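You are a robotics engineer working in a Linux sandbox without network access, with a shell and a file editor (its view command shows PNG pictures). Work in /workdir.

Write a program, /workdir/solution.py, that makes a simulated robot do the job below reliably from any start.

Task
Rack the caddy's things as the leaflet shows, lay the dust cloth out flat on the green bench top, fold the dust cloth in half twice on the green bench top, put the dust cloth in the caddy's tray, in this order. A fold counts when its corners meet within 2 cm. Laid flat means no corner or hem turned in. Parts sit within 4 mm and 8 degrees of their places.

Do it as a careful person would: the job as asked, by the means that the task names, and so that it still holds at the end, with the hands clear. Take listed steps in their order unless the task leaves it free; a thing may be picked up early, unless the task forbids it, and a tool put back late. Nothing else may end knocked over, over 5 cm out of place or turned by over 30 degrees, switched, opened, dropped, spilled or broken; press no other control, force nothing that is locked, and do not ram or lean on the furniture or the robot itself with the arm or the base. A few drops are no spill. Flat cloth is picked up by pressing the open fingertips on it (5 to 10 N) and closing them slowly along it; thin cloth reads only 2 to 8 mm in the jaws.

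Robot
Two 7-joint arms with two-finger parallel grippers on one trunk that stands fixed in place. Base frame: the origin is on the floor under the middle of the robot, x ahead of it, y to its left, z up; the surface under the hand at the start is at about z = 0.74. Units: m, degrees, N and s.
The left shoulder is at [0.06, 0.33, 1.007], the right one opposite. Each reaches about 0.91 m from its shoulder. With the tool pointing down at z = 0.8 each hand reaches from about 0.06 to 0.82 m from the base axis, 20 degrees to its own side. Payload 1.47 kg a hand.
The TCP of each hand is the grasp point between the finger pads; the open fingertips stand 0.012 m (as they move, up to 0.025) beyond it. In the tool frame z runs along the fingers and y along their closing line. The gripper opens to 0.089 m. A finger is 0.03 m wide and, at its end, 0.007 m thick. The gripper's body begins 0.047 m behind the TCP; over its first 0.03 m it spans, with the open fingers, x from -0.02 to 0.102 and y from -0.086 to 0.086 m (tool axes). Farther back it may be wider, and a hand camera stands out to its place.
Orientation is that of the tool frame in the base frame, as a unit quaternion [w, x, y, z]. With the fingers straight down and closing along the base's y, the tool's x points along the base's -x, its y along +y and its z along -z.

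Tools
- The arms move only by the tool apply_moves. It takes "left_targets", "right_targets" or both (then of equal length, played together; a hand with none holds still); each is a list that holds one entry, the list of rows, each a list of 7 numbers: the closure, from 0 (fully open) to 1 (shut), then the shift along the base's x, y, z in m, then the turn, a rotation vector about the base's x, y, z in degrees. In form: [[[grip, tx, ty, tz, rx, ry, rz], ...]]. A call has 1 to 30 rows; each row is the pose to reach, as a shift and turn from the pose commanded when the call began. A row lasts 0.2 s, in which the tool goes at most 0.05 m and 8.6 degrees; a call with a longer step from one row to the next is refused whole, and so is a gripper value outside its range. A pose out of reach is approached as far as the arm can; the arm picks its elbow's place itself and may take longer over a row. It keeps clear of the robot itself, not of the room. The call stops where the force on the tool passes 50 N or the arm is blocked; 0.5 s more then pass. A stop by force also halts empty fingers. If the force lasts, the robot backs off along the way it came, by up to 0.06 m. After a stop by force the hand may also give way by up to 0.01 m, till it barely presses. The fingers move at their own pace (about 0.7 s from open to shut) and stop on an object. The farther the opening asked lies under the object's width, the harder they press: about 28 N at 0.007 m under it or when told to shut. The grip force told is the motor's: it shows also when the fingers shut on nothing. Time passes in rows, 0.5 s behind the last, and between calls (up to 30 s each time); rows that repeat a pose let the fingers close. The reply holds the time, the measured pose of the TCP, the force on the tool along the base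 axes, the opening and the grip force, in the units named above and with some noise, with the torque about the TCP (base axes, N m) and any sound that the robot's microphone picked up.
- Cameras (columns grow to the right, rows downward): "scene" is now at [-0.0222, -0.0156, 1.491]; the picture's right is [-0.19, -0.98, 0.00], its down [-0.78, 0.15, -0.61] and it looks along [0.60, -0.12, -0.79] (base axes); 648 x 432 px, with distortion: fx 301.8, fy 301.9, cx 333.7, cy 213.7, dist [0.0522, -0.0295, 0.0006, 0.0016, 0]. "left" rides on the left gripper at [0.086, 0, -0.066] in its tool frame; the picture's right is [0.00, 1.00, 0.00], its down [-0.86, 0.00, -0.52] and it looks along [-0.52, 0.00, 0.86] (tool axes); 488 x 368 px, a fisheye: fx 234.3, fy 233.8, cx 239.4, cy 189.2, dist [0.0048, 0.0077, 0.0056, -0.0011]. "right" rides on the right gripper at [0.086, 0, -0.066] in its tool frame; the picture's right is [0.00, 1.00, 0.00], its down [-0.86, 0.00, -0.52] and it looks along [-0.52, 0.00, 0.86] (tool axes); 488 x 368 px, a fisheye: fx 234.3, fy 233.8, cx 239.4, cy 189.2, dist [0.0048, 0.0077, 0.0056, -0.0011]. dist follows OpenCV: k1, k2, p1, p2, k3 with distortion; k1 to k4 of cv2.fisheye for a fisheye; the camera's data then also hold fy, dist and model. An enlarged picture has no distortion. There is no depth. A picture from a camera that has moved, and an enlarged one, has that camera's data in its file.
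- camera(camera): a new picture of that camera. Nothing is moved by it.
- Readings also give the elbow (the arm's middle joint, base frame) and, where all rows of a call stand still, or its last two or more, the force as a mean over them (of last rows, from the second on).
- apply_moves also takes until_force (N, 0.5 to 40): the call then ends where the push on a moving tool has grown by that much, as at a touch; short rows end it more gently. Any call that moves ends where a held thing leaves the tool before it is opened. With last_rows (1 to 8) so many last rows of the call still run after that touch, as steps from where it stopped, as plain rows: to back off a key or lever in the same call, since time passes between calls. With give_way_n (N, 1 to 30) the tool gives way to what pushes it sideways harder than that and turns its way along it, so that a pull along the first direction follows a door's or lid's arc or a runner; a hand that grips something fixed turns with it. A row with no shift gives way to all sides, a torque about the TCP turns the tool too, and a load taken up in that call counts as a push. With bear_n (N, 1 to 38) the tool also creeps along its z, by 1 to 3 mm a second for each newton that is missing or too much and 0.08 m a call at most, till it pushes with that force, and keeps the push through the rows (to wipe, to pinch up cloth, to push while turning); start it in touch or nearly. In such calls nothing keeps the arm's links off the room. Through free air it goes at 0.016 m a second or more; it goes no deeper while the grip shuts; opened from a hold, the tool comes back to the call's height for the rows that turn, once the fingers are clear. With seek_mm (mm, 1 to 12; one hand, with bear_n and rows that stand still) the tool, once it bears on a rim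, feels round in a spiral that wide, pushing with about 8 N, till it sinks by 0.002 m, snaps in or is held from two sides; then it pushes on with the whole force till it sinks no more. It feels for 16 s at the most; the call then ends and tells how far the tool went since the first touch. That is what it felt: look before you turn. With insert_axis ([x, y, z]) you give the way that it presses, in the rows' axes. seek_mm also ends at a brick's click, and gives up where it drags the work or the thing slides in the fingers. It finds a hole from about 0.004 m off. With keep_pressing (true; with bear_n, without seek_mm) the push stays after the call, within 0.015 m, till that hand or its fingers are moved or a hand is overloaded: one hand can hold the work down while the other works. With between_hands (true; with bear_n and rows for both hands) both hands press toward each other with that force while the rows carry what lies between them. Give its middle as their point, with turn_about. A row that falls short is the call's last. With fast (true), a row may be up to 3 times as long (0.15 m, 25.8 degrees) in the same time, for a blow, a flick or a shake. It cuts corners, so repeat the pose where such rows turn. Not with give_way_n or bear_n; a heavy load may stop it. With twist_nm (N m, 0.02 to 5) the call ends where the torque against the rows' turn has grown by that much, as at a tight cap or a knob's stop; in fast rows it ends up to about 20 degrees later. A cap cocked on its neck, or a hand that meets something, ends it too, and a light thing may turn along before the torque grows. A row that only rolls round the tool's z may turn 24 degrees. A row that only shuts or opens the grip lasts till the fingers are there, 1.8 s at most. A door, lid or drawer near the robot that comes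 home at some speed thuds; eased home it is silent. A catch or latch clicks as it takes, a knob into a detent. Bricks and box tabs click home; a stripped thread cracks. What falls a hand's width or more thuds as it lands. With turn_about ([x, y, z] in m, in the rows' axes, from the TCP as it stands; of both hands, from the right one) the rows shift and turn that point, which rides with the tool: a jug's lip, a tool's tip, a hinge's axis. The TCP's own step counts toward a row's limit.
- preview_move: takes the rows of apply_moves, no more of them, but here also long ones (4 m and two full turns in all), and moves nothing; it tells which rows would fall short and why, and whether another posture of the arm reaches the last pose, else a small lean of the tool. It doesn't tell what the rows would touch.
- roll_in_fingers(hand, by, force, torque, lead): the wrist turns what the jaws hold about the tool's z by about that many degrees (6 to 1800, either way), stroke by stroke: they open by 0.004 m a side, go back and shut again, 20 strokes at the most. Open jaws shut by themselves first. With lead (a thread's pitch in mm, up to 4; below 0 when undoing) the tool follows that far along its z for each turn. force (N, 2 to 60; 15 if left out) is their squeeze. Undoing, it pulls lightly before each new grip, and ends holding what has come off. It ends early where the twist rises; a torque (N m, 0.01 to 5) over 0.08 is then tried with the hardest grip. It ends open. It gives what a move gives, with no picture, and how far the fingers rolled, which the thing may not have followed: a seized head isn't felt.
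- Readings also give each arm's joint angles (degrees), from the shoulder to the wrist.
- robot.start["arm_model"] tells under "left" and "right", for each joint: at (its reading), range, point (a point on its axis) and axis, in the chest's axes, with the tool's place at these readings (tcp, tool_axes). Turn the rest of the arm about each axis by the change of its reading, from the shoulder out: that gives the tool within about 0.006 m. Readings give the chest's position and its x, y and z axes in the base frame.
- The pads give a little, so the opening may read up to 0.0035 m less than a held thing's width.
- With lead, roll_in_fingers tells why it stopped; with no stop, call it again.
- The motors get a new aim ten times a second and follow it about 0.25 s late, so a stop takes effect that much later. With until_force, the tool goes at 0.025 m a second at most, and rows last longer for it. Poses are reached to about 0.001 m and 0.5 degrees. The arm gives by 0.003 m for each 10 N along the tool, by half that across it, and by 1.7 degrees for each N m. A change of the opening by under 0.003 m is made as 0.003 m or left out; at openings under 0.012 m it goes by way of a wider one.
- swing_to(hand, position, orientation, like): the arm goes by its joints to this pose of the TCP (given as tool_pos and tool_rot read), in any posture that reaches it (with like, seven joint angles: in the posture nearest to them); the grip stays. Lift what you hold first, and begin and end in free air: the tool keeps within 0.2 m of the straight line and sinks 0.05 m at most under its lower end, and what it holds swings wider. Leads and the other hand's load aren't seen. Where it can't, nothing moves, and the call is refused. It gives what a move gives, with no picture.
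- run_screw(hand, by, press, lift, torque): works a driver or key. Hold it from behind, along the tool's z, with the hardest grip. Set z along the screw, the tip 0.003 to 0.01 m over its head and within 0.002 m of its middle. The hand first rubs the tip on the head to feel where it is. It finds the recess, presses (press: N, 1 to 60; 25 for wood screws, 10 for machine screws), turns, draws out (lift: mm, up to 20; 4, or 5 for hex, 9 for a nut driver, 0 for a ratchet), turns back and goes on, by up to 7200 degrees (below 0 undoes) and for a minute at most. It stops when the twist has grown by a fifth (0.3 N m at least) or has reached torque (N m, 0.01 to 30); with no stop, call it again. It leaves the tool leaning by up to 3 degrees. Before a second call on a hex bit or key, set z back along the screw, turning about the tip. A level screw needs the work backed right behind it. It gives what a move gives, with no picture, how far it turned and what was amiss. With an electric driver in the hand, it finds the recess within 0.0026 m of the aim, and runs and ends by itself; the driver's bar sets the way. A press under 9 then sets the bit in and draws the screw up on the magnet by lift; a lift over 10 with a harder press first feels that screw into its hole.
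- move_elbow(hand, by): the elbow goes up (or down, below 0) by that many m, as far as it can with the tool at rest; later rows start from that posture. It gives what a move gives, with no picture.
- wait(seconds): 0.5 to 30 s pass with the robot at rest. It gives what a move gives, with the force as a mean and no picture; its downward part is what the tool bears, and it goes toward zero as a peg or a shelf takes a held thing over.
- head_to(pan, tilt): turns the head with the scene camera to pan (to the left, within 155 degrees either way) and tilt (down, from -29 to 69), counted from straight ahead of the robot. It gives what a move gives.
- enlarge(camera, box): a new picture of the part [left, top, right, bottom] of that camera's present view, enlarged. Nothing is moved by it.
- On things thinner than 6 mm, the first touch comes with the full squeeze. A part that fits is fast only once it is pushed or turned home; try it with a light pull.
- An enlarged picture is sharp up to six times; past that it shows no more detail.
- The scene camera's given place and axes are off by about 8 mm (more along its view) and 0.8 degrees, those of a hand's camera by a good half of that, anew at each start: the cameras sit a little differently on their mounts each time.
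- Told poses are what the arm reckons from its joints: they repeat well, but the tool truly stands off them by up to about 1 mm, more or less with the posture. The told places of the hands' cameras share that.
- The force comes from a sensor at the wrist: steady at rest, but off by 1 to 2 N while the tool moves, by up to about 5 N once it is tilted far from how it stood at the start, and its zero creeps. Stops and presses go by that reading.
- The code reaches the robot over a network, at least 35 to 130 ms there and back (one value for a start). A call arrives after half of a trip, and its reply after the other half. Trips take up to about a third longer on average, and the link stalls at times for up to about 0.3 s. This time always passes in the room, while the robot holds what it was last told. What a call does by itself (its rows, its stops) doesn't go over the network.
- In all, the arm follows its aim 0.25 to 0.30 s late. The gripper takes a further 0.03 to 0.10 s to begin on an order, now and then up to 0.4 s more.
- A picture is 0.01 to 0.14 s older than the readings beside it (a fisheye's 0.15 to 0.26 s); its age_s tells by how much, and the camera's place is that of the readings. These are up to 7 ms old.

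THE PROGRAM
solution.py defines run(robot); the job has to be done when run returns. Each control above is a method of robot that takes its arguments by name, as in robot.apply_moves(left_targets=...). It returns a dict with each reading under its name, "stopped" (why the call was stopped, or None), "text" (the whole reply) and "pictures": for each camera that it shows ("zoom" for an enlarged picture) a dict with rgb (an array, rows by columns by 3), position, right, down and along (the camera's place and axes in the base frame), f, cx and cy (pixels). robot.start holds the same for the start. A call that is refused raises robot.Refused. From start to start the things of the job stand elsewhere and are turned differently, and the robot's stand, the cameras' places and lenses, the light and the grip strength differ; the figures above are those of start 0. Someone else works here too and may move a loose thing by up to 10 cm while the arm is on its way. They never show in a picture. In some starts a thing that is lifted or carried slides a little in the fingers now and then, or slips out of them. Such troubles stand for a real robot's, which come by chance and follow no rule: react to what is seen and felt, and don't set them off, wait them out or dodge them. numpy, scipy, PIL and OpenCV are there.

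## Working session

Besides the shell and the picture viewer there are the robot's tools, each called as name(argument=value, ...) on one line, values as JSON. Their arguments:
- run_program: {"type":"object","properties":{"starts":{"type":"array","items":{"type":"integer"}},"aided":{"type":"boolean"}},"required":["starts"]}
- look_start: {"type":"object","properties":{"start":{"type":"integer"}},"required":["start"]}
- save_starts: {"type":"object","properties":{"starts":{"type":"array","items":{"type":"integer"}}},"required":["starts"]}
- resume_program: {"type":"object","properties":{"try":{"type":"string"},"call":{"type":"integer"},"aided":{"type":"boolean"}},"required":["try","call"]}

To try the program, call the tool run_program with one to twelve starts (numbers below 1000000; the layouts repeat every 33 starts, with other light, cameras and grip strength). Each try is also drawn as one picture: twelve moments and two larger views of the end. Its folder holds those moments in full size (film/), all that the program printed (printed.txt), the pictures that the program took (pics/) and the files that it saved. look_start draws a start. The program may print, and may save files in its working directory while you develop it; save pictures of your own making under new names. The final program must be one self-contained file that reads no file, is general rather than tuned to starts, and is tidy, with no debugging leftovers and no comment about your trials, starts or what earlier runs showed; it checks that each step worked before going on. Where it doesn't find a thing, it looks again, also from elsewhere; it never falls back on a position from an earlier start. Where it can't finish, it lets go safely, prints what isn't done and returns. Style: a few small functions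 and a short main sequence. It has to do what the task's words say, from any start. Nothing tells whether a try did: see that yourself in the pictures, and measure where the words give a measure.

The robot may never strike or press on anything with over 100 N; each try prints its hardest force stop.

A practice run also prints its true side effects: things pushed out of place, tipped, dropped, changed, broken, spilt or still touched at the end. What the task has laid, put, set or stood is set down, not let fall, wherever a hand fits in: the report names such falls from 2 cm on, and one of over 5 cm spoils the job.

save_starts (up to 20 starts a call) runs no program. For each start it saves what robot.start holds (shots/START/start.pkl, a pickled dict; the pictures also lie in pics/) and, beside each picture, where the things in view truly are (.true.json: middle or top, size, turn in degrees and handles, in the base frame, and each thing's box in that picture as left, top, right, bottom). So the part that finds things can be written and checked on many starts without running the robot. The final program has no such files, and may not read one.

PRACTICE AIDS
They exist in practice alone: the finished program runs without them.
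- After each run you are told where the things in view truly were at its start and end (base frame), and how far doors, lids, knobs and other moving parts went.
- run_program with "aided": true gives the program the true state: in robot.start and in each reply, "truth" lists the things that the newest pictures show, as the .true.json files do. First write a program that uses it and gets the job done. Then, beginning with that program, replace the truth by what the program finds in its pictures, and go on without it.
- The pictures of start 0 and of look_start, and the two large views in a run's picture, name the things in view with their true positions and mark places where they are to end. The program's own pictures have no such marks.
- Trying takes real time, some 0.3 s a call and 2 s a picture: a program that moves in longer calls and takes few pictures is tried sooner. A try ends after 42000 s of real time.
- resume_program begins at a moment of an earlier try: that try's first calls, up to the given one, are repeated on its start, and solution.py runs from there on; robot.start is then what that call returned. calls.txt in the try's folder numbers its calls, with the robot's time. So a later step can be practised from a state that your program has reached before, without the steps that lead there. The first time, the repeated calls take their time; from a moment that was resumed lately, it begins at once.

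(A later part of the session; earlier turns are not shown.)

run_program(starts=[495,497,500,504,507,509,511,513,516,519,522,526], aided=true)

```text
start 495: the program ran to its end; ended at 481 s after 258 calls; force stops 0; side effects: none; picture: runs/044_start495/film.png
truly, at the start (base frame, m): blue tester pot middle [0.452, -0.427, 0.774], turned -7.0 degrees; green tester pot middle [0.47, -0.282, 0.774], turned -7.0 degrees; red tester pot middle [0.615, -0.3, 0.774], turned -7.0 degrees; roller sleeve middle [0.606, -0.373, 0.796], turned -97.0 degrees; roller sleeve middle [0.597, -0.445, 0.796], turned -97.0 degrees; yellow edging tape middle [0.539, -0.324, 0.758], turned -97.0 degrees; purple edging tape middle [0.529, -0.403, 0.758], turned -97.0 degrees; sanding sponge middle [0.461, -0.355, 0.783], turned 173.0 degrees; dust cloth middle [0.606, 0.198, 0.757], its own corners [[0.7, 0.323, 0.745], [0.493, 0.284, 0.745], [0.498, 0.08, 0.755], [0.723, 0.114, 0.745]], 43% lying open; green bench top top [0.721, -0.12, 0.74], turned -90.0 degrees; caddy's tray top [0.534, -0.364, 0.746], turned -97.0 degrees; cloth tray middle [0.606, 0.196, 0.748], turned -81.0 degrees; paint caddy middle [0.59, -0.371, 0.775], turned -97.0 degrees
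truly, at the end (base frame, m): blue tester pot middle [0.688, -0.312, 0.774], turned 65.0 degrees; green tester pot middle [0.678, -0.383, 0.774], turned 74.0 degrees; red tester pot middle [0.67, -0.455, 0.774], turned 70.0 degrees; roller sleeve middle [0.745, -0.3, 0.816], turned -101.0 degrees; roller sleeve middle [0.724, -0.479, 0.816], turned -97.0 degrees; yellow edging tape middle [0.739, -0.354, 0.778], turned -124.0 degrees; purple edging tape middle [0.739, -0.354, 0.802], turned -103.0 degrees; sanding sponge middle [0.731, -0.42, 0.783], turned 83.0 degrees; dust cloth middle [0.511, -0.344, 0.758], its own corners [[0.435, -0.276, 0.747], [0.434, -0.287, 0.749], [0.446, -0.278, 0.749], [0.443, -0.269, 0.751]], 22% lying open; green bench top top [0.721, -0.12, 0.74], turned -90.0 degrees; caddy's tray top [0.533, -0.366, 0.746], turned -97.0 degrees

start 497: the program ran to its end; ended at 505 s after 268 calls; force stops 0; side effects: none; picture: runs/044_start497/film.png
truly, at the start (base frame, m): blue tester pot middle [0.77, -0.357, 0.774], turned 174.0 degrees; green tester pot middle [0.755, -0.502, 0.774], turned 174.0 degrees; red tester pot middle [0.61, -0.487, 0.774], turned 174.0 degrees; roller sleeve middle [0.617, -0.414, 0.796], turned 84.0 degrees; roller sleeve middle [0.624, -0.342, 0.796], turned 84.0 degrees; yellow edging tape middle [0.686, -0.462, 0.758], turned 84.0 degrees; purple edging tape middle [0.694, -0.382, 0.758], turned 84.0 degrees; sanding sponge middle [0.762, -0.429, 0.783], turned -6.0 degrees; dust cloth middle [0.575, 0.127, 0.757], its own corners [[0.709, 0.207, 0.745], [0.502, 0.249, 0.745], [0.431, 0.058, 0.755], [0.652, 0.006, 0.745]], 43% lying open; green bench top top [0.721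, -0.12, 0.74], turned -90.0 degrees; caddy's tray top [0.69, -0.422, 0.746], turned 84.0 degrees; cloth tray middle [0.575, 0.125, 0.748], turned -103.0 degrees; paint caddy middle [0.633, -0.416, 0.775], turned 84.0 degrees
truly, at the end (base frame, m): blue tester pot middle [0.534, -0.484, 0.774], turned -92.0 degrees; green tester pot middle [0.54, -0.413, 0.774], turned -100.0 degrees; red tester pot middle [0.547, -0.341, 0.774], turned -131.0 degrees; roller sleeve middle [0.493, -0.318, 0.816], turned 87.0 degrees; roller sleeve middle [0.478, -0.497, 0.816], turned 85.0 degrees; yellow edging tape middle [0.481, -0.444, 0.778], turned 54.0 degrees; purple edging tape middle [0.482, -0.444, 0.802], turned 76.0 degrees; sanding sponge middle [0.486, -0.378, 0.783], turned 85.0 degrees; dust cloth middle [0.691, -0.425, 0.751], its own corners [[0.779, -0.353, 0.747], [0.768, -0.351, 0.749], [0.774, -0.347, 0.75], [0.769, -0.346, 0.752]], 27% lying open; green bench top top [0.721, -0.12, 0.74], turned -90.0 degrees; caddy's tray top [0.688, -0.425, 0.746], turned 85.0 degrees

start 500: the program ran to its end; ended at 477 s after 258 calls; force stops 0; side effects: none; picture: runs/044_start500/film.png
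truly, at the start (base frame, m): blue tester pot middle [0.785, -0.399, 0.774], turned 158.0 degrees; green tester pot middle [0.731, -0.534, 0.774], turned 158.0 degrees; red tester pot middle [0.595, -0.481, 0.774], turned 158.0 degrees; roller sleeve middle [0.622, -0.413, 0.796], turned 68.0 degrees; roller sleeve middle [0.649, -0.345, 0.796], turned 68.0 degrees; yellow edging tape middle [0.675, -0.477, 0.758], turned 68.0 degrees; purple edging tape middle [0.705, -0.402, 0.758], turned 68.0 degrees; sanding sponge middle [0.758, -0.467, 0.783], turned -22.0 degrees; dust cloth middle [0.604, 0.392, 0.757], its own corners [[0.714, 0.502, 0.745], [0.504, 0.492, 0.745], [0.481, 0.29, 0.755], [0.708, 0.293, 0.745]], 42% lying open; green bench top top [0.671, 0.03, 0.74], turned -90.0 degrees; leaflet middle [0.799, 0.004, 0.873], turned -86.0 degrees; cloth tray middle [0.604, 0.389, 0.748], turned -88.0 degrees
truly, at the end (base frame, m): blue tester pot middle [0.521, -0.449, 0.774], turned 67.0 degrees; green tester pot middle [0.547, -0.382, 0.774], turned 78.0 degrees; red tester pot middle [0.575, -0.317, 0.774], turned 93.0 degrees; roller sleeve middle [0.53, -0.279, 0.816], turned 68.0 degrees; roller sleeve middle [0.462, -0.445, 0.816], turned 66.0 degrees; yellow edging tape middle [0.482, -0.395, 0.778], turned 118.0 degrees; purple edging tape middle [0.482, -0.394, 0.802], turned 88.0 degrees; sanding sponge middle [0.507, -0.335, 0.783], turned 68.0 degrees; dust cloth middle [0.689, -0.439, 0.751], its own corners [[0.79, -0.385, 0.747], [0.778, -0.382, 0.749], [0.794, -0.387, 0.748], [0.787, -0.387, 0.752]], 27% lying open; green bench top top [0.671, 0.03, 0.74], turned -90.0 degrees; caddy's tray top [0.685, -0.437, 0.746], turned 68.0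 degrees

start 504: the program ran to its end; ended at 496 s after 263 calls; force stops 0; side effects: none; picture: runs/044_start504/film.png
truly, at the start (base frame, m): blue tester pot middle [0.617, -0.566, 0.774], turned 76.0 degrees; green tester pot middle [0.475, -0.532, 0.774], turned 76.0 degrees; red tester pot middle [0.51, -0.39, 0.774], turned 76.0 degrees; roller sleeve middle [0.581, -0.407, 0.796], turned -14.0 degrees; roller sleeve middle [0.652, -0.424, 0.796], turned -14.0 degrees; yellow edging tape middle [0.525, -0.469, 0.758], turned -14.0 degrees; purple edging tape middle [0.603, -0.488, 0.758], turned -14.0 degrees; sanding sponge middle [0.546, -0.549, 0.783], turned -104.0 degrees; dust cloth middle [0.708, 0.27, 0.757], its own corners [[0.775, 0.411, 0.745], [0.58, 0.331, 0.745], [0.626, 0.133, 0.755], [0.84, 0.212, 0.745]], 43% lying open; green bench top top [0.721, -0.07, 0.74], turned -90.0 degrees; caddy's tray top [0.564, -0.478, 0.746], turned -14.0 degrees; paint caddy middle [0.577, -0.423, 0.775], turned -14.0 degrees; leaflet middle [0.876, -0.132, 0.873], turned -89.0 degrees; cloth tray middle [0.709, 0.268, 0.748], turned -69.0 degrees
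truly, at the end (base frame, m): blue tester pot middle [0.533, -0.319, 0.774], turned -14.0 degrees; green tester pot middle [0.604, -0.336, 0.774], turned -3.0 degrees; red tester pot middle [0.675, -0.355, 0.774], turned 52.0 degrees; roller sleeve middle [0.531, -0.26, 0.816], turned -15.0 degrees; roller sleeve middle [0.706, -0.305, 0.816], turned -13.0 degrees; yellow edging tape middle [0.584, -0.273, 0.778], turned 31.0 degrees; purple edging tape middle [0.584, -0.273, 0.802], turned 2.0 degrees; sanding sponge middle [0.646, -0.29, 0.783], turned -15.0 degrees; dust cloth middle [0.569, -0.465, 0.757], its own corners [[0.501, -0.383, 0.747], [0.498, -0.396, 0.749], [0.514, -0.38, 0.747], [0.515, -0.377, 0.748]], 23% lying open; green bench top top [0.721, -0.07, 0.74], turned -90.0 degrees; caddy's tray top [0.567, -0.478, 0.746], turned -15.0 degrees

start 507: the program ran to its end; ended at 491 s after 260 calls; force stops 0; side effects: none; picture: runs/044_start507/film.png
truly, at the start (base frame, m): blue tester pot middle [0.621, -0.763, 0.774], turned 63.0 degrees; green tester pot middle [0.49, -0.697, 0.774], turned 63.0 degrees; red tester pot middle [0.556, -0.567, 0.774], turned 63.0 degrees; roller sleeve middle [0.621, -0.6, 0.796], turned -27.0 degrees; roller sleeve middle [0.686, -0.633, 0.796], turned -27.0 degrees; yellow edging tape middle [0.553, -0.647, 0.758], turned -27.0 degrees; purple edging tape middle [0.624, -0.683, 0.758], turned -27.0 degrees; sanding sponge middle [0.556, -0.73, 0.783], turned -117.0 degrees; dust cloth middle [0.605, 0.165, 0.757], its own corners [[0.709, 0.282, 0.745], [0.5, 0.261, 0.745], [0.487, 0.057, 0.755], [0.714, 0.072, 0.745]], 42% lying open; green bench top top [0.721, -0.12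, 0.74], turned -90.0 degrees; caddy's tray top [0.588, -0.665, 0.746], turned -27.0 degrees; paint caddy middle [0.614, -0.614, 0.775], turned -27.0 degrees; cloth tray middle [0.605, 0.163, 0.748], turned -85.0 degrees
truly, at the end (base frame, m): blue tester pot middle [0.586, -0.503, 0.774], turned -26.0 degrees; green tester pot middle [0.65, -0.534, 0.774], turned -17.0 degrees; red tester pot middle [0.715, -0.567, 0.774], turned -39.0 degrees; roller sleeve middle [0.595, -0.445, 0.816], turned -27.0 degrees; roller sleeve middle [0.756, -0.524, 0.816], turned -27.0 degrees; yellow edging tape middle [0.643, -0.467, 0.778], turned 23.0 degrees; purple edging tape middle [0.643, -0.467, 0.802], turned -7.0 degrees; sanding sponge middle [0.702, -0.498, 0.783], turned -26.0 degrees; dust cloth middle [0.589, -0.652, 0.754], its own corners [[0.546, -0.553, 0.749], [0.544, -0.561, 0.75], [0.548, -0.559, 0.753], [0.55, -0.555, 0.756]], 24% lying open; green bench top top [0.721, -0.12, 0.74], turned -90.0 degrees; caddy's tray top [0.586, -0.666, 0.746], turned -26.0 degrees

start 509: the program ran to its end; ended at 464 s after 243 calls; force stops 0; side effects: none; picture: runs/044_start509/film.png
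truly, at the start (base frame, m): blue tester pot middle [0.634, -0.597, 0.774], turned 94.0 degrees; green tester pot middle [0.488, -0.607, 0.774], turned 94.0 degrees; red tester pot middle [0.478, -0.462, 0.774], turned 94.0 degrees; roller sleeve middle [0.551, -0.457, 0.796], turned 4.0 degrees; roller sleeve middle [0.624, -0.452, 0.796], turned 4.0 degrees; yellow edging tape middle [0.516, -0.532, 0.758], turned 4.0 degrees; purple edging tape middle [0.596, -0.527, 0.758], turned 4.0 degrees; sanding sponge middle [0.561, -0.602, 0.783], turned -86.0 degrees; dust cloth middle [0.44, 0.289, 0.757], its own corners [[0.544, 0.405, 0.745], [0.335, 0.383, 0.745], [0.323, 0.18, 0.755], [0.55, 0.196, 0.745]], 43% lying open; green bench top top [0.571, 0.03, 0.74], turned -90.0 degrees; caddy's tray top [0.556, -0.53, 0.746], turned 4.0 degrees; leaflet middle [0.72, 0.08, 0.873], turned -94.0 degrees; cloth tray middle [0.441, 0.286, 0.748], turned -85.0 degrees
truly, at the end (base frame, m): blue tester pot middle [0.475, -0.386, 0.774], turned 3.0 degrees; green tester pot middle [0.547, -0.381, 0.774], turned 7.0 degrees; red tester pot middle [0.619, -0.376, 0.774], turned 69.0 degrees; roller sleeve middle [0.452, -0.332, 0.816], turned 3.0 degrees; roller sleeve middle [0.632, -0.32, 0.816], turned 3.0 degrees; yellow edging tape middle [0.507, -0.328, 0.778], turned 53.0 degrees; purple edging tape middle [0.508, -0.328, 0.802], turned 24.0 degrees; sanding sponge middle [0.574, -0.323, 0.783], turned 4.0 degrees; dust cloth middle [0.554, -0.519, 0.754], its own corners [[0.468, -0.458, 0.747], [0.469, -0.467, 0.749], [0.469, -0.444, 0.747], [0.468, -0.452, 0.754]], 25% lying open; green bench top top [0.571, 0.03, 0.74], turned -90.0 degrees; caddy's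 tray top [0.556, -0.529, 0.746], turned 4.0 degrees

start 511: the program ran to its end; ended at 506 s after 265 calls; force stops 0; side effects: none; picture: runs/044_start511/film.png
truly, at the start (base frame, m): blue tester pot middle [0.532, -0.4, 0.774], turned -81.0 degrees; green tester pot middle [0.676, -0.377, 0.774], turned -81.0 degrees; red tester pot middle [0.699, -0.521, 0.774], turned -81.0 degrees; roller sleeve middle [0.627, -0.533, 0.796], turned -171.0 degrees; roller sleeve middle [0.555, -0.544, 0.796], turned -171.0 degrees; yellow edging tape middle [0.655, -0.454, 0.758], turned -171.0 degrees; purple edging tape middle [0.576, -0.467, 0.758], turned -171.0 degrees; sanding sponge middle [0.604, -0.388, 0.783], turned 99.0 degrees; dust cloth middle [0.597, 0.217, 0.757], its own corners [[0.738, 0.283, 0.745], [0.537, 0.346, 0.745], [0.446, 0.163, 0.755], [0.661, 0.088, 0.745]], 43% lying open; green bench top top [0.721, -0.12, 0.74], turned -90.0 degrees; caddy's tray top [0.615, -0.46, 0.746], turned -171.0 degrees; cloth tray middle [0.596, 0.215, 0.748], turned -109.0 degrees
truly, at the end (base frame, m): blue tester pot middle [0.706, -0.595, 0.774], turned 5.0 degrees; green tester pot middle [0.635, -0.605, 0.774], turned -7.0 degrees; red tester pot middle [0.564, -0.616, 0.774], turned -33.0 degrees; roller sleeve middle [0.733, -0.647, 0.816], turned -173.0 degrees; roller sleeve middle [0.555, -0.674, 0.816], turned -172.0 degrees; yellow edging tape middle [0.68, -0.656, 0.778], turned 161.0 degrees; purple edging tape middle [0.68, -0.655, 0.802], turned -179.0 degrees; sanding sponge middle [0.614, -0.665, 0.783], turned 9.0 degrees; dust cloth middle [0.624, -0.455, 0.754], its own corners [[0.68, -0.362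, 0.747], [0.67, -0.365, 0.749], [0.677, -0.368, 0.753], [0.682, -0.369, 0.756]], 25% lying open; green bench top top [0.721, -0.12, 0.74], turned -90.0 degrees; caddy's tray top [0.613, -0.46, 0.746], turned -171.0 degrees

start 513: the program ran to its end; ended at 528 s after 292 calls; force stops 0; side effects: none; picture: runs/044_start513/film.png
truly, at the start (base frame, m): blue tester pot middle [0.545, -0.002, 0.774], turned -88.0 degrees; green tester pot middle [0.69, 0.004, 0.774], turned -88.0 degrees; red tester pot middle [0.697, -0.142, 0.774], turned -88.0 degrees; roller sleeve middle [0.624, -0.145, 0.796], turned -178.0 degrees; roller sleeve middle [0.551, -0.148, 0.796], turned -178.0 degrees; yellow edging tape middle [0.661, -0.07, 0.758], turned -178.0 degrees; purple edging tape middle [0.58, -0.074, 0.758], turned -178.0 degrees; sanding sponge middle [0.618, 0.001, 0.783], turned 92.0 degrees; dust cloth middle [0.691, 0.281, 0.757], its own corners [[0.827, 0.358, 0.745], [0.621, 0.404, 0.745], [0.546, 0.215, 0.755], [0.766, 0.158, 0.745]], 42% lying open; green bench top top [0.821, 0.03, 0.74], turned -90.0 degrees; caddy's tray top [0.621, -0.072, 0.746], turned -178.0 degrees
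truly, at the end (base frame, m): blue tester pot middle [0.705, -0.214, 0.774], turned 4.0 degrees; green tester pot middle [0.634, -0.222, 0.774], turned 3.0 degrees; red tester pot middle [0.564, -0.23, 0.774], turned -42.0 degrees; roller sleeve middle [0.73, -0.267, 0.816], turned -178.0 degrees; roller sleeve middle [0.552, -0.287, 0.816], turned -170.0 degrees; yellow edging tape middle [0.675, -0.274, 0.778], turned 164.0 degrees; purple edging tape middle [0.675, -0.273, 0.802], turned -179.0 degrees; sanding sponge middle [0.612, -0.282, 0.783], turned 6.0 degrees; dust cloth middle [0.623, -0.069, 0.754], its own corners [[0.527, -0.017, 0.747], [0.53, -0.025, 0.749], [0.548, -0.008, 0.75], [0.548, 0.004, 0.751]], 23% lying open; green bench top top [0.821, 0.03, 0.74], turned -90.0 degrees; caddy's tray top [0.619, -0.075, 0.746], turned -174.0 degrees

start 516: the program ran to its end; ended at 495 s after 264 calls; force stops 0; side effects: none; picture: runs/044_start516/film.png
truly, at the start (base frame, m): blue tester pot middle [0.634, -0.641, 0.774], turned 32.0 degrees; green tester pot middle [0.556, -0.518, 0.774], turned 32.0 degrees; red tester pot middle [0.679, -0.44, 0.774], turned 32.0 degrees; roller sleeve middle [0.719, -0.501, 0.796], turned -58.0 degrees; roller sleeve middle [0.758, -0.563, 0.796], turned -58.0 degrees; yellow edging tape middle [0.635, -0.507, 0.758], turned -58.0 degrees; purple edging tape middle [0.678, -0.574, 0.758], turned -58.0 degrees; sanding sponge middle [0.595, -0.58, 0.783], turned -148.0 degrees; dust cloth middle [0.609, 0.321, 0.757], its own corners [[0.724, 0.427, 0.745], [0.513, 0.425, 0.745], [0.482, 0.224, 0.755], [0.71, 0.218, 0.745]], 42% lying open; green bench top top [0.771,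 -0.02, 0.74], turned -90.0 degrees; caddy's tray top [0.657, -0.541, 0.746], turned -58.0 degrees; paint caddy middle [0.705, -0.51, 0.775], turned -58.0 degrees; cloth tray middle [0.609, 0.319, 0.748], turned -91.0 degrees
truly, at the end (base frame, m): blue tester pot middle [0.733, -0.408, 0.774], turned -56.0 degrees; green tester pot middle [0.773, -0.469, 0.774], turned -47.0 degrees; red tester pot middle [0.812, -0.529, 0.774], turned -70.0 degrees; roller sleeve middle [0.772, -0.362, 0.816], turned -52.0 degrees; roller sleeve middle [0.869, -0.514, 0.816], turned -53.0 degrees; yellow edging tape middle [0.801, -0.407, 0.778], turned -1.0 degrees; purple edging tape middle [0.801, -0.407, 0.802], turned -51.0 degrees; sanding sponge middle [0.836, -0.463, 0.783], turned -57.0 degrees; dust cloth middle [0.66, -0.542, 0.751], its own corners [[0.682, -0.43, 0.747], [0.674, -0.437, 0.749], [0.671, -0.437, 0.75], [0.674, -0.435, 0.753]], 26% lying open; green bench top top [0.771, -0.02, 0.74], turned -90.0 degrees; caddy's tray top [0.65, -0.548, 0.746], turned -57.0 degrees

start 519: the program ran to its end; ended at 522 s after 279 calls; force stops 0; side effects: none; picture: runs/044_start519/film.png
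truly, at the start (base frame, m): blue tester pot middle [0.62, -0.74, 0.774], turned 59.0 degrees; green tester pot middle [0.495, -0.665, 0.774], turned 59.0 degrees; red tester pot middle [0.57, -0.54, 0.774], turned 59.0 degrees; roller sleeve middle [0.632, -0.577, 0.796], turned -31.0 degrees; roller sleeve middle [0.695, -0.614, 0.796], turned -31.0 degrees; yellow edging tape middle [0.561, -0.619, 0.758], turned -31.0 degrees; purple edging tape middle [0.629, -0.66, 0.758], turned -31.0 degrees; sanding sponge middle [0.558, -0.702, 0.783], turned -121.0 degrees; dust cloth middle [0.733, 0.254, 0.757], its own corners [[0.849, 0.359, 0.745], [0.639, 0.36, 0.745], [0.605, 0.159, 0.755], [0.833, 0.15, 0.745]], 42% lying open; green bench top top [0.771, -0.12, 0.74], turned -90.0 degrees; caddy's tray top [0.595, -0.64, 0.746], turned -31.0 degrees; paint caddy middle [0.624, -0.591, 0.775], turned -31.0 degrees
truly, at the end (base frame, m): blue tester pot middle [0.599, -0.476, 0.774], turned -27.0 degrees; green tester pot middle [0.663, -0.51, 0.774], turned -15.0 degrees; red tester pot middle [0.726, -0.545, 0.774], turned 42.0 degrees; roller sleeve middle [0.611, -0.418, 0.816], turned -27.0 degrees; roller sleeve middle [0.769, -0.504, 0.816], turned -26.0 degrees; yellow edging tape middle [0.658, -0.443, 0.778], turned 16.0 degrees; purple edging tape middle [0.658, -0.443, 0.802], turned -11.0 degrees; sanding sponge middle [0.716, -0.475, 0.783], turned -29.0 degrees; dust cloth middle [0.593, -0.631, 0.753], its own corners [[0.554, -0.527, 0.747], [0.552, -0.536, 0.749], [0.554, -0.536, 0.75], [0.558, -0.528, 0.753]], 25% lying open; green bench top top [0.771, -0.12, 0.74], turned -90.0 degrees; caddy's tray top [0.593, -0.639, 0.746], turned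 -29.0 degrees

start 522: the program ran to its end; ended at 525 s after 275 calls; force stops 0; side effects: none; picture: runs/044_start522/film.png
truly, at the start (base frame, m): blue tester pot middle [0.552, -0.232, 0.774], turned -120.0 degrees; green tester pot middle [0.679, -0.304, 0.774], turned -120.0 degrees; red tester pot middle [0.607, -0.431, 0.774], turned -120.0 degrees; roller sleeve middle [0.543, -0.395, 0.796], turned 150.0 degrees; roller sleeve middle [0.48, -0.359, 0.796], turned 150.0 degrees; yellow edging tape middle [0.614, -0.351, 0.758], turned 150.0 degrees; purple edging tape middle [0.544, -0.311, 0.758], turned 150.0 degrees; sanding sponge middle [0.615, -0.268, 0.783], turned 60.0 degrees; dust cloth middle [0.653, 0.314, 0.757], its own corners [[0.779, 0.406, 0.745], [0.569, 0.428, 0.745], [0.516, 0.231, 0.755], [0.742, 0.2, 0.745]], 43% lying open; green bench top top [0.671, -0.02, 0.74], turned -90.0 degrees; caddy's tray top [0.579, -0.331, 0.746], turned 150.0 degrees; paint caddy middle [0.551, -0.381, 0.775], turned 150.0 degrees
truly, at the end (base frame, m): blue tester pot middle [0.57, -0.497, 0.774], turned -31.0 degrees; green tester pot middle [0.508, -0.46, 0.774], turned -38.0 degrees; red tester pot middle [0.445, -0.426, 0.774], turned -72.0 degrees; roller sleeve middle [0.402, -0.465, 0.816], turned 170.0 degrees; roller sleeve middle [0.557, -0.554, 0.816], turned 150.0 degrees; yellow edging tape middle [0.511, -0.528, 0.778], turned 121.0 degrees; purple edging tape middle [0.511, -0.528, 0.802], turned 153.0 degrees; sanding sponge middle [0.454, -0.496, 0.783], turned 150.0 degrees; dust cloth middle [0.581, -0.325, 0.754], its own corners [[0.548, -0.224, 0.747], [0.542, -0.232, 0.749], [0.54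, -0.226, 0.75], [0.545, -0.223, 0.753]], 25% lying open; green bench top top [0.671, -0.02, 0.74], turned -90.0 degrees; caddy's tray top [0.581, -0.333, 0.746], turned 150.0 degrees

start 526: the program ran to its end; ended at 669 s after 353 calls; force stops 0; side effects: none; picture: runs/044_start526/film.png
truly, at the start (base frame, m): blue tester pot middle [0.532, -0.045, 0.774], turned -59.0 degrees; green tester pot middle [0.657, 0.03, 0.774], turned -59.0 degrees; red tester pot middle [0.733, -0.095, 0.774], turned -59.0 degrees; roller sleeve middle [0.67, -0.132, 0.796], turned -149.0 degrees; roller sleeve middle [0.608, -0.17, 0.796], turned -149.0 degrees; yellow edging tape middle [0.667, -0.049, 0.758], turned -149.0 degrees; purple edging tape middle [0.598, -0.091, 0.758], turned -149.0 degrees; sanding sponge middle [0.595, -0.008, 0.783], turned 121.0 degrees; dust cloth middle [0.641, 0.324, 0.757], its own corners [[0.728, 0.454, 0.745], [0.523, 0.403, 0.745], [0.54, 0.2, 0.755], [0.763, 0.247, 0.745]], 43% lying open; green bench top top [0.771, 0.03, 0.74], turned -90.0 degrees; caddy's tray top [0.632, -0.07, 0.746], turned -149.0 degrees; cloth tray middle [0.642, 0.322, 0.748], turned -77.0 degrees
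truly, at the end (base frame, m): blue tester pot middle [0.728, -0.209, 0.774], turned 2.0 degrees; green tester pot middle [0.657, -0.22, 0.774], turned -4.0 degrees; red tester pot middle [0.586, -0.23, 0.774], turned -52.0 degrees; roller sleeve middle [0.577, -0.288, 0.816], turned -174.0 degrees; roller sleeve middle [0.755, -0.261, 0.816], turned -173.0 degrees; yellow edging tape middle [0.701, -0.271, 0.778], turned 151.0 degrees; purple edging tape middle [0.701, -0.271, 0.802], turned 171.0 degrees; sanding sponge middle [0.636, -0.281, 0.783], turned 9.0 degrees; dust cloth middle [0.644, -0.058, 0.754], its own corners [[0.706, 0.03, 0.747], [0.69, 0.028, 0.749], [0.704, 0.028, 0.749], [0.709, 0.025, 0.75]], 25% lying open; green bench top top [0.771, 0.03, 0.74], turned -90.0 degrees; caddy's tray top [0.635, -0.074, 0.746], turned -171.0 degrees
```

```bash
cd /workdir; dev/py br.py 044 | grep ==; dev/py st8.py 044; grep -c -E "SHORT|STOPPED" runs/044_*/log.txt
```

```text
== 495(0) 0 take8 lay d82 d12 
== 497(2) 0 take8 lay d89 d14 
== 500(5) 0 take8 lay d81 d11 
== 504(9) 0 take8 lay d80 d13 
== 507(12) 0 take8 lay d82 d12 
== 509(14) 0 take8 lay d95 d14 
== 511(16) 0 take8 lay d81 d11 
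== 513(18) 0 take8 lay d78 d10 
== 516(21) 0 take8 lay d78 d13 
== 519(24) 0 take9 ~ !LOST t=222.2 r:[0.6105, -0.509, 0.88] [-109.0, 0.0, 0.0] F[0.5, -0.1,  lay d84 d12 
== 522(27) 0 take9 ~ !LOST t=126.7 r:[0.3996, -0.4621, 0.9137] [-30.0, 0.0, -0.0] F[-0.2, 0. lay d84 d11 
== 526(31) 0 take9 ~ !LOST t=60.1 r:[0.6901, -0.245, 0.8379] [76.0, -0.0, 0.0] F[-0.2, 0.0,  lay d103 d50 d26 !NOTE set down lay d80 d11 
044/495 0 S 1,9 1,4 F -1,2 : 1,9 10,4 -5,9 =14 | I -106,65 : -3,11 10,10 -4,9 =20 z [1 3 3 6] H20
044/497 0 S 4,11 0,3 F 4,7 : 4,10 -3,5 -1,-3 =13 | I -79,73 : 1,12 -4,6 -1,-5 =13 z [1 3 4 6] H13
044/500 0 S 2,10 2,5 F 0,2 : 4,9 4,17 3,-6 =18 | I -85,64 : -2,12 -2,17 4,-6 =17 z [1 3 2 6] H16
044/504 0 S 3,13 1,3 F 1,2 : 4,12 12,14 3,3 =23 | I -88,62 : 0,13 11,18 0,4 =25 z [1 3 1 2] H26
044/507 0 S 1,10 2,5 F 2,6 : 2,10 1,-2 5,6 =12 | I -84,74 : -2,8 2,3 0,5 =10 z [ 4  4  8 10] H10
044/509 0 S 1,8 0,2 F 1,1 : 1,8 -1,7 3,0 =8 | I -82,68 : -1,9 1,23 -1,-8 =23 z [1 3 1 8] H23
044/511 0 S 3,9 3,3 F 0,3 : 4,9 6,4 3,5 =13 | I -84,70 : -1,10 4,6 2,5 =15 z [ 1  3  7 11] H14
044/513 0 S 1,9 -1,2 F -1,4 : 1,9 17,6 0,11 =24 | I -85,57 : -3,8 18,14 1,12 =32 z [1 4 3 5] H34
044/516 0 S 3,10 3,4 F 3,4 : 3,9 -2,-2 5,3 =12 | I -82,76 : -1,10 -1,-3 -1,4 =13 z [1 3 4 8] H13
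044/519 0 S 0,10 0,2 F 2,6 : 0,9 5,2 5,6 =13 | I -87,70 : 0,9 3,2 0,8 =11 z [1 3 4 7] H11
044/522 0 S 3,9 1,4 F 1,3 : 3,9 -2,10 4,1 =11 | I -82,68 : 1,10 -5,4 3,6 =11 z [1 3 4 7] H10
044/526 0 S 2,15 1,7 F -1,3 : 3,14 7,18 6,2 =24 | I -84,61 : 0,16 1,15 4,4 =20 z [1 3 3 5] H20
0 F 12 [ 2.5  9.8  4.5  6.9  2.6  3.1 15.5] [1.4 1.6 6.  6.4 3.  4.6 5.1]
0 I 12 [-0.9 10.7  3.2  9.6  0.6  3.2 17.6] [1.3 2.2 6.5 7.5 2.3 6.  6.4]
runs/044_start495/log.txt:2
runs/044_start497/log.txt:0
runs/044_start500/log.txt:1
runs/044_start504/log.txt:1
runs/044_start507/log.txt:0
runs/044_start509/log.txt:0
runs/044_start511/log.txt:0
runs/044_start513/log.txt:1
runs/044_start516/log.txt:2
runs/044_start519/log.txt:2
runs/044_start522/log.txt:2
runs/044_start526/log.txt:2
```

```bash
cd /workdir; cat dev/st8.py; cut -c1-170 runs/044_start526/log.txt | head -120
```

```text
"""st8.py RUNS: corner offsets (c0,c2,c3 from c1) on the bench, at the edge and in the tray, in the packet's frame"""
import sys,glob,re,json,numpy as np
def load(runs):
    R=[]
    for run in runs:
      for d in sorted(glob.glob(f'/workdir/runs/{run}_start*'),key=lambda d:(open(d+'/log.txt').readline(),d)):
        L=open(d+'/log.txt').read().split('\n')
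        if 'FOLD2' not in L: continue
        g=lambda l:np.array(json.loads(re.search(r'true (\[\[.*?\]\])',l)[1]),float)
        last=lambda tag:g([l for l in L[:L.index(tag)] if ' true [[' in l][-1]) if tag in L else None
        r=dict(s=run+'/'+d.split('start')[1],v=L[0][8:],F=last('FOLD2'),P=last('PUSHED'))
        b=[k for k,l in enumerate(L) if l.startswith('strip')][0]; r['S']=g([l for l in L[b:] if ' true [[' in l][0])
        for tag in('INTRAY','HOME'):
            l=[l for l in L if l.startswith(tag)]
            if l and any(x.startswith('INTRAY') for x in L):
                C=g(l[0])
                for k in range(4):
                    if C[1,0]<0<C[1,1]: break
                    C=np.c_[-C[:,1],C[:,0],C[:,2]]
                r[tag[0]]=C
        R.append(r)
    return R
sp=lambda C:max(np.linalg.norm(a-b) for a in C for b in C)
f=lambda v:'%d,%d'%tuple(np.round(v[:2]))
rel=lambda C:f'{f(C[0]-C[1])} {f(C[2]-C[1])} {f(C[3]-C[2])} ={sp(C):.0f}'
if __name__=='__main__':
    R=load(sys.argv[1].split(','))
    for r in R: print(r['s'],r['v'],'S',f(r['S'][0]-r['S'][1]),f(r['S'][3]-r['S'][2]),'F',f(r['F'][1]-r['S'][1]),':',rel(r['F']),*(['| I',f(r['I'][1]),':',rel(r['I']),'z',r['I'][:,2].astype(int),'H%.0f'%sp(r['H'])] if 'H' in r else []))
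    for v in sorted({r['v'] for r in R}):
      for k in 'FPIH':
        A=np.array([np.r_[(C[0]-C[1])[:2],(C[2]-C[1])[:2],(C[3]-C[2])[:2],sp(C)] for r in R if r['v']==v and (C:=r.get(k)) is not None])
        if len(A) and k in 'FI': print(v,k,len(A),A.mean(0).round(1),A.std(0).round(1))
VARIANT 0
mount [ 0.4003  0.4114  0.4765  4.2522 -2.4689 -1.8433]
survey t 26.6 racked 0 loose 8 [   0.6327   -0.071  -148.952 ]
  cerr [ 0.7 -1. ] 0.0 items bl(73,-73) gr(-73,-73) pu(40,0) re(-74,73) ro(-1,73) ro(72,73) sa(0,-72) ye(-41,0)
survey t 45.1 racked 0 loose 8 [   0.555    -0.0897 -148.9759]
  cerr [ 0.  -0.7] 0.0 items bl(70,-74) gr(-81,-65) pu(36,2) re(-78,75) ro(-3,74) ro(73,74) sa(-5,-70) ye(-48,4)
take yellow tape True t=53.8 r:[0.5975, -0.0687, 0.754] [105.0, -0.0, 0.0] F[-0.2, -0.1, 0.4] T[0.01, -0.01, 0.0] w0.0464 g5.6 
STOPPED stopped in row 5 (right hand): the held thing left the tool; the commanded pose is now the measured one
LOST t=60.1 r:[0.6901, -0.245, 0.8379] [76.0, -0.0, 0.0] F[-0.2, 0.0, 0.1] T[0.0, -0.02, 0.01] w0.0432 g0.1 
survey t 64.3 racked 0 loose 8 [   0.556    -0.0905 -149.2491]
  cerr [ 1.  -1.5] -0.2 items bl(70,-74) gr(-81,-65) pu(36,2) re(-78,75) ro(-3,74) ro(73,74) sa(-5,-70) ye(-45,4)
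take yellow tape True t=74.0 r:[0.5965, -0.0696, 0.7549] [105.0, 0.0, -0.0] F[-0.1, 0.0, 0.3] T[0.01, -0.01, 0.01] w0.0464 g19.5 
insert ok t=86.8 r:[0.6915, -0.2466, 0.7745] [76.0, 0.0, 0.0] F[0.1, 0.1, 0.7] T[-0.01, -0.02, 0.0] w0.0464 g19.1 
survey t 91.7 racked 1 loose 7 [   0.5551   -0.0898 -149.0061]
  cerr [ 0.1 -0.8] -0.0 items bl(70,-74) gr(-81,-65) pu(36,2) re(-78,75) ro(-3,74) ro(73,74) sa(-5,-70) ye(-36,205)
take purple tape True t=100.6 r:[0.5241, -0.1097, 0.754] [90.0, 0.0, 0.0] F[-0.2, -0.1, 0.2] T[0.01, -0.04, 0.01] w0.048 g19.3 
insert ok t=112.5 r:[0.6911, -0.2454, 0.7982] [86.0, 0.0, 0.0] F[1.5, -0.7, 0.7] T[-0.03, -0.09, -0.01] w0.048 g19.1 
survey t 117.1 racked 2 loose 6 [   0.555    -0.0897 -148.9948]
  cerr [ 0.  -0.7] 0.0 items bl(70,-74) gr(-81,-65) pu(-36,202) re(-78,75) ro(-3,74) ro(73,74) sa(-5,-70) ye(-36,205)
take sponge True t=126.9 r:[0.5221, -0.0284, 0.8061] [119.0, 0.0, -0.0] F[-0.2, 0.1, 0.4] T[0.0, -0.03, 0.0] w0.0188 g11.1 
insert ok t=142.8 r:[0.6358, -0.2793, 0.8062] [31.0, 0.0, -0.0] F[-2.0, -0.3, 3.9] T[0.01, 0.08, 0.02] w0.0188 g10.7 
survey t 147.3 racked 3 loose 5 [   0.5556   -0.0901 -149.0406]
  cerr [ 0.6 -1.1] -0.0 items bl(70,-74) gr(-81,-65) pu(-36,202) re(-78,75) ro(-3,74) ro(73,74) sa(29,204) ye(-36,205)
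take sleeve True t=153.8 r:[0.5957, -0.1517, 0.8297] [30.0, 0.0, 0.0] F[0.2, -0.1, 1.9] T[0.01, -0.04, -0.01] w0.0252 g8.8 
insert ok t=166.4 r:[0.583, -0.3109, 0.8493] [31.0, 0.0, 0.0] F[-0.2, -0.1, 0.8] T[0.03, -0.04, 0.0] w0.0348 g19.9 
survey t 170.3 racked 4 loose 4 [   0.5552   -0.0895 -149.0102]
  cerr [ 0.2 -0.5] -0.0 items bl(70,-74) gr(-81,-65) pu(-36,202) re(-78,75) ro(90,204) ro(73,74) sa(29,204) ye(-36,205)
take sleeve True t=176.8 r:[0.5297, -0.1911, 0.8321] [30.0, 0.0, 0.0] F[0.1, 0.0, 1.7] T[0.0, -0.06, 0.0] w0.0252 g8.0 
insert ok t=189.5 r:[0.7369, -0.2182, 0.8515] [31.0, 0.0, -0.0] F[-1.2, -0.3, 3.7] T[0.02, 0.06, 0.02] w0.0348 g19.6 
survey t 193.4 racked 5 loose 3 [   0.5553   -0.0897 -149.0785]
  cerr [ 0.3 -0.7] -0.1 items bl(70,-74) gr(-81,-65) pu(-36,202) re(-78,75) ro(90,204) ro(-91,204) sa(29,204) ye(-36,205)
take blue pot True t=200.8 r:[0.4563, -0.0605, 0.7866] [30.0, 0.0, -0.0] F[-0.2, -0.3, 0.1] T[0.06, -0.03, -0.01] w0.042 g19.1 
insert ok t=213.2 r:[0.6929, -0.1788, 0.7864] [121.0, -0.0, 0.0] F[1.1, -1.8, 1.7] T[0.0, -0.08, -0.01] w0.042 g19.4 
survey t 218.9 racked 6 loose 2 [   0.5552   -0.0892 -148.9973]
  cerr [ 0.2 -0.2] 0.0 items bl(-71,146) gr(-81,-65) pu(-36,202) re(-78,75) ro(90,204) ro(-91,204) sa(29,204) ye(-36,205)
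take green pot True t=226.9 r:[0.591, 0.0092, 0.7873] [30.0, 0.0, -0.0] F[-0.3, -0.1, -0.1] T[0.03, -0.02, 0.0] w0.042 g19.0 
insert ok t=239.5 r:[0.6308, -0.2157, 0.7872] [111.0, 0.0, 0.0] F[0.6, -0.9, 2.3] T[0.03, -0.05, 0.01] w0.042 g18.8 
survey t 244.7 racked 7 loose 1 [   0.5552   -0.0898 -149.0396]
  cerr [ 0.2 -0.8] -0.0 items bl(-71,146) gr(0,146) pu(-36,202) re(-78,75) ro(90,204) ro(-91,204) sa(29,204) ye(-36,205)
take red pot True t=252.0 r:[0.6606, -0.1138, 0.7877] [70.0, 0.0, 0.0] F[-0.1, -0.3, 0.0] T[0.05, -0.02, -0.01] w0.0416 g19.4 
insert ok t=263.9 r:[0.5697, -0.2522, 0.7879] [116.0, 0.0, 0.0] F[-0.3, -0.2, 0.3] T[0.01, -0.04, -0.01] w0.0416 g19.5 
survey t 269.2 racked 8 loose 0 [   0.5554   -0.0891 -148.9599]
  cerr [ 0.4 -0.1] 0.0 items bl(-71,146) gr(0,146) pu(-36,202) re(72,147) ro(90,204) ro(-91,204) sa(29,204) ye(-36,205)
RACKED 269.2
survey t 288.2 racked 8 loose 0 [   0.571    -0.3913 -147.8727]
  cerr [-1.  -0.3] 0.1 items bl(-73,145) gr(-1,145) pu(-36,202) re(71,146) ro(88,202) ro(-91,202) sa(28,202) ye(-37,203)
survey t 304.9 racked 8 loose 0 [   0.5544   -0.4027 -147.1224]
  cerr [-0.6 -0.7] -0.1 items bl(-74,146) gr(-1,145) pu(-37,203) re(71,146) ro(89,202) ro(-91,202) sa(29,202) ye(-37,203)
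foot [ 0.447 -0.144]
zone 0.452 -0.021 true 0.451
SHORT right pinch [  0.567   0.23    0.783 103.886  -6.902  29.55    0.   ] 0.008 0 [26.4, 62.4, 25.8, 61.6, 6.8, 46.4, -71.5]
pinched t=334.0 l:[0.5579, 0.3955, 0.77] [104.0, 0.0, 0.0] F[0.2, 0.1, -0.3] T[0.0, 0.03, -0.02] w0.0024 g19.8 r:[0.5656, 0.2287, 0.7746] [104.0, -7.0, 29.0] F[-0.5, -0.2
taut
seen t 359.9 c [118. -28.] size [261. 237.] yaw 1.5 area 0.542 dent 103
   true [[254, 116, 1], [-43, 69, -25], [-27, -114, -62], [254, -146, 1]] top 0.773 open 0.62 spread 367
seen t 384.0 c [162. -19.] size [332. 307.] yaw -4.1 area 0.881 dent 50
   true [[347, 146, 1], [8, 112, 1], [-12, -166, 1], [327, -181, 1]] top 0.769 open 0.93 spread 476
seen t 404.8 c [179. -28.] size [331. 323.] yaw 0.0 area 0.92 dent 26
   true [[350, 151, 1], [13, 118, 1], [14, -193, 1], [353, -187, 1]] top 0.759 open 0.98 spread 481
NOTE set down
pinched t=438.8 l:[0.5015, 0.1047, 0.7667] [92.0, 0.0, -0.0] F[0.1, 0.1, -0.3] T[-0.01, -0.01, -0.01] w0.0027 g20.0 r:[0.5008, -0.1612, 0.7736] [92.0, -1.0, 30.0] F[-0.5,
taut
seen t 466.1 c [124. -16.] size [260. 329.] yaw 0.0 area 0.746 dent 80
   true [[262, 164, 1], [-13, 144, -69], [-15, -182, -67], [262, -177, 1]] top 0.746 open 0.83 spread 443
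seen t 489.3 c [176. -31.] size [333. 331.] yaw 0.0 area 0.958 dent 11
   true [[351, 149, 1], [9, 134, 1], [10, -199, 1], [351, -192, 1]] top 0.745 open 1.0 spread 487
FLAT
pinched t=506.9 l:[0.6297, 0.1184, 0.7652] [-90.0, 0.0, -0.0] F[-0.1, 0.2, -0.4] T[-0.04, 0.0, -0.02] w0.0027 g5.8 r:[0.6271, -0.1709, 0.7649] [90.0, -0.0, 0.0] F[-0.5, -
strip [  0.0707  -0.018  -10.5552] size [161. 331.] corners [ 19. 166.] [ -34. -201.]
  peek true [[13, 172, 1], [11, 157, 3], [-29, -174, -6], [-28, -167, -8]] top 0.769 open 0.51 spread 349
  K strip true [[13, 172, 1], [11, 157, 3], [-29, -174, -6], [-28, -167, -8]] top 0.769 open 0.51 spread 349
hem t=537.7 l:[0.4504, -0.1516, 0.7461] [90.0, 51.0, 0.0] F[3.0, 1.4, 5.0] T[0.0, -0.29, -0.1] w0.0027 g19.6 
  K grip true [[13, 171, 1], [10, 156, 3], [-26, -172, 28], [-23, -165, 24]] top 0.769 open 0.5 spread 345
  K s1 true [[13, 174, 1], [10, 160, 3], [21, 165, 47], [24, 163, 45]] top 0.787 open 0.24 spread 16
  K free true [[14, 174, 1], [11, 160, 3], [13, 171, 3], [18, 171, 7]] top 0.772 open 0.24 spread 14
seen t 565.3 c [85. 91.] size [168. 151.] yaw -8.3 area 0.215 dent 189
   true [[13, 174, 1], [10, 160, 3], [17, 178, 1], [23, 180, 4]] top 0.767 open 0.25 spread 24
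FOLD2
survey t 569.1 racked 8 loose 0 [   0.5552   -0.4023 -147.021 ]
  cerr [ 0.2 -0.3] -0.0 items bl(-74,146) gr(-1,145) pu(-37,203) re(71,146) ro(89,202) ro(-91,202) sa(29,202) ye(-37,203)
seen t 573.0 c [84. 90.] size [168. 151.] yaw -8.4 area 0.215 dent 189
   true [[13, 174, 1], [10, 160, 3], [17, 178, 1], [23, 180, 4]] top 0.767 open 0.25 spread 24
seen t 586.2 c [57. 93.] size [169. 153.] yaw -4.2 area 0.22 dent 187
   true [[-19, 172, 0], [-22, 157, 1], [-19, 172, 1], [-16, 176, 4]] top 0.767 open 0.25 spread 20
PUSHED
  K pushed true [[-19, 172, 0], [-22, 157, 1], [-19, 172, 1], [-16, 176, 4]] top 0.767 open 0.25 spread 20
hem t=597.2 r:[0.4502, 0.1472, 0.7463] [90.0, 51.0, -0.0] F[1.6, -1.2, 6.4] T[-0.01, -0.32, 0.07] w0.006 g20.1 
  K grip2 true [[-17, 172, 17], [-19, 158, 20], [-17, 174, 20], [-15, 177, 19]] top 0.768 open 0.24 spread 19
  K lifted true [[49, 110, 371], [50, 96, 374], [51, 112, 373], [52, 116, 371]] top 1.119 open 0.1 spread 20
K laid t 616.2 true [[-77, -56, 33], [-62, -55, 35], [-77, -55, 34], [-80, -53, 32]] top 0.788 open 0.22 spread 18
INTRAY t 624.4 true [[-77, -84, 1], [-61, -84, 3], [-76, -83, 3], [-80, -79, 5]] top 0.779 open 0.24 spread 20
survey t 645.8 racked 8 loose 0 [   0.6847   -0.1215 -171.2211]
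  cerr [-0.3 -0.5] -0.2 items bl(-71,148) gr(1,148) pu(-34,205) re(73,147) ro(90,202) ro(-89,203) sa(32,206) ye(-34,205)
survey t 663.5 racked 8 loose 0 [   0.6347   -0.0742 -171.3994]
  cerr [-0.3 -0.2] -0.4 items bl(-71,148) gr(1,148) pu(-34,205) re(73,146) ro(91,202) ro(-89,203) sa(31,205) ye(-34,205)
HOME t 669.0 true [[-86, -92, 1], [-70, -92, 3], [-84, -90, 3], [-89, -86, 4]] top 0.775 open 0.25 spread 19
```

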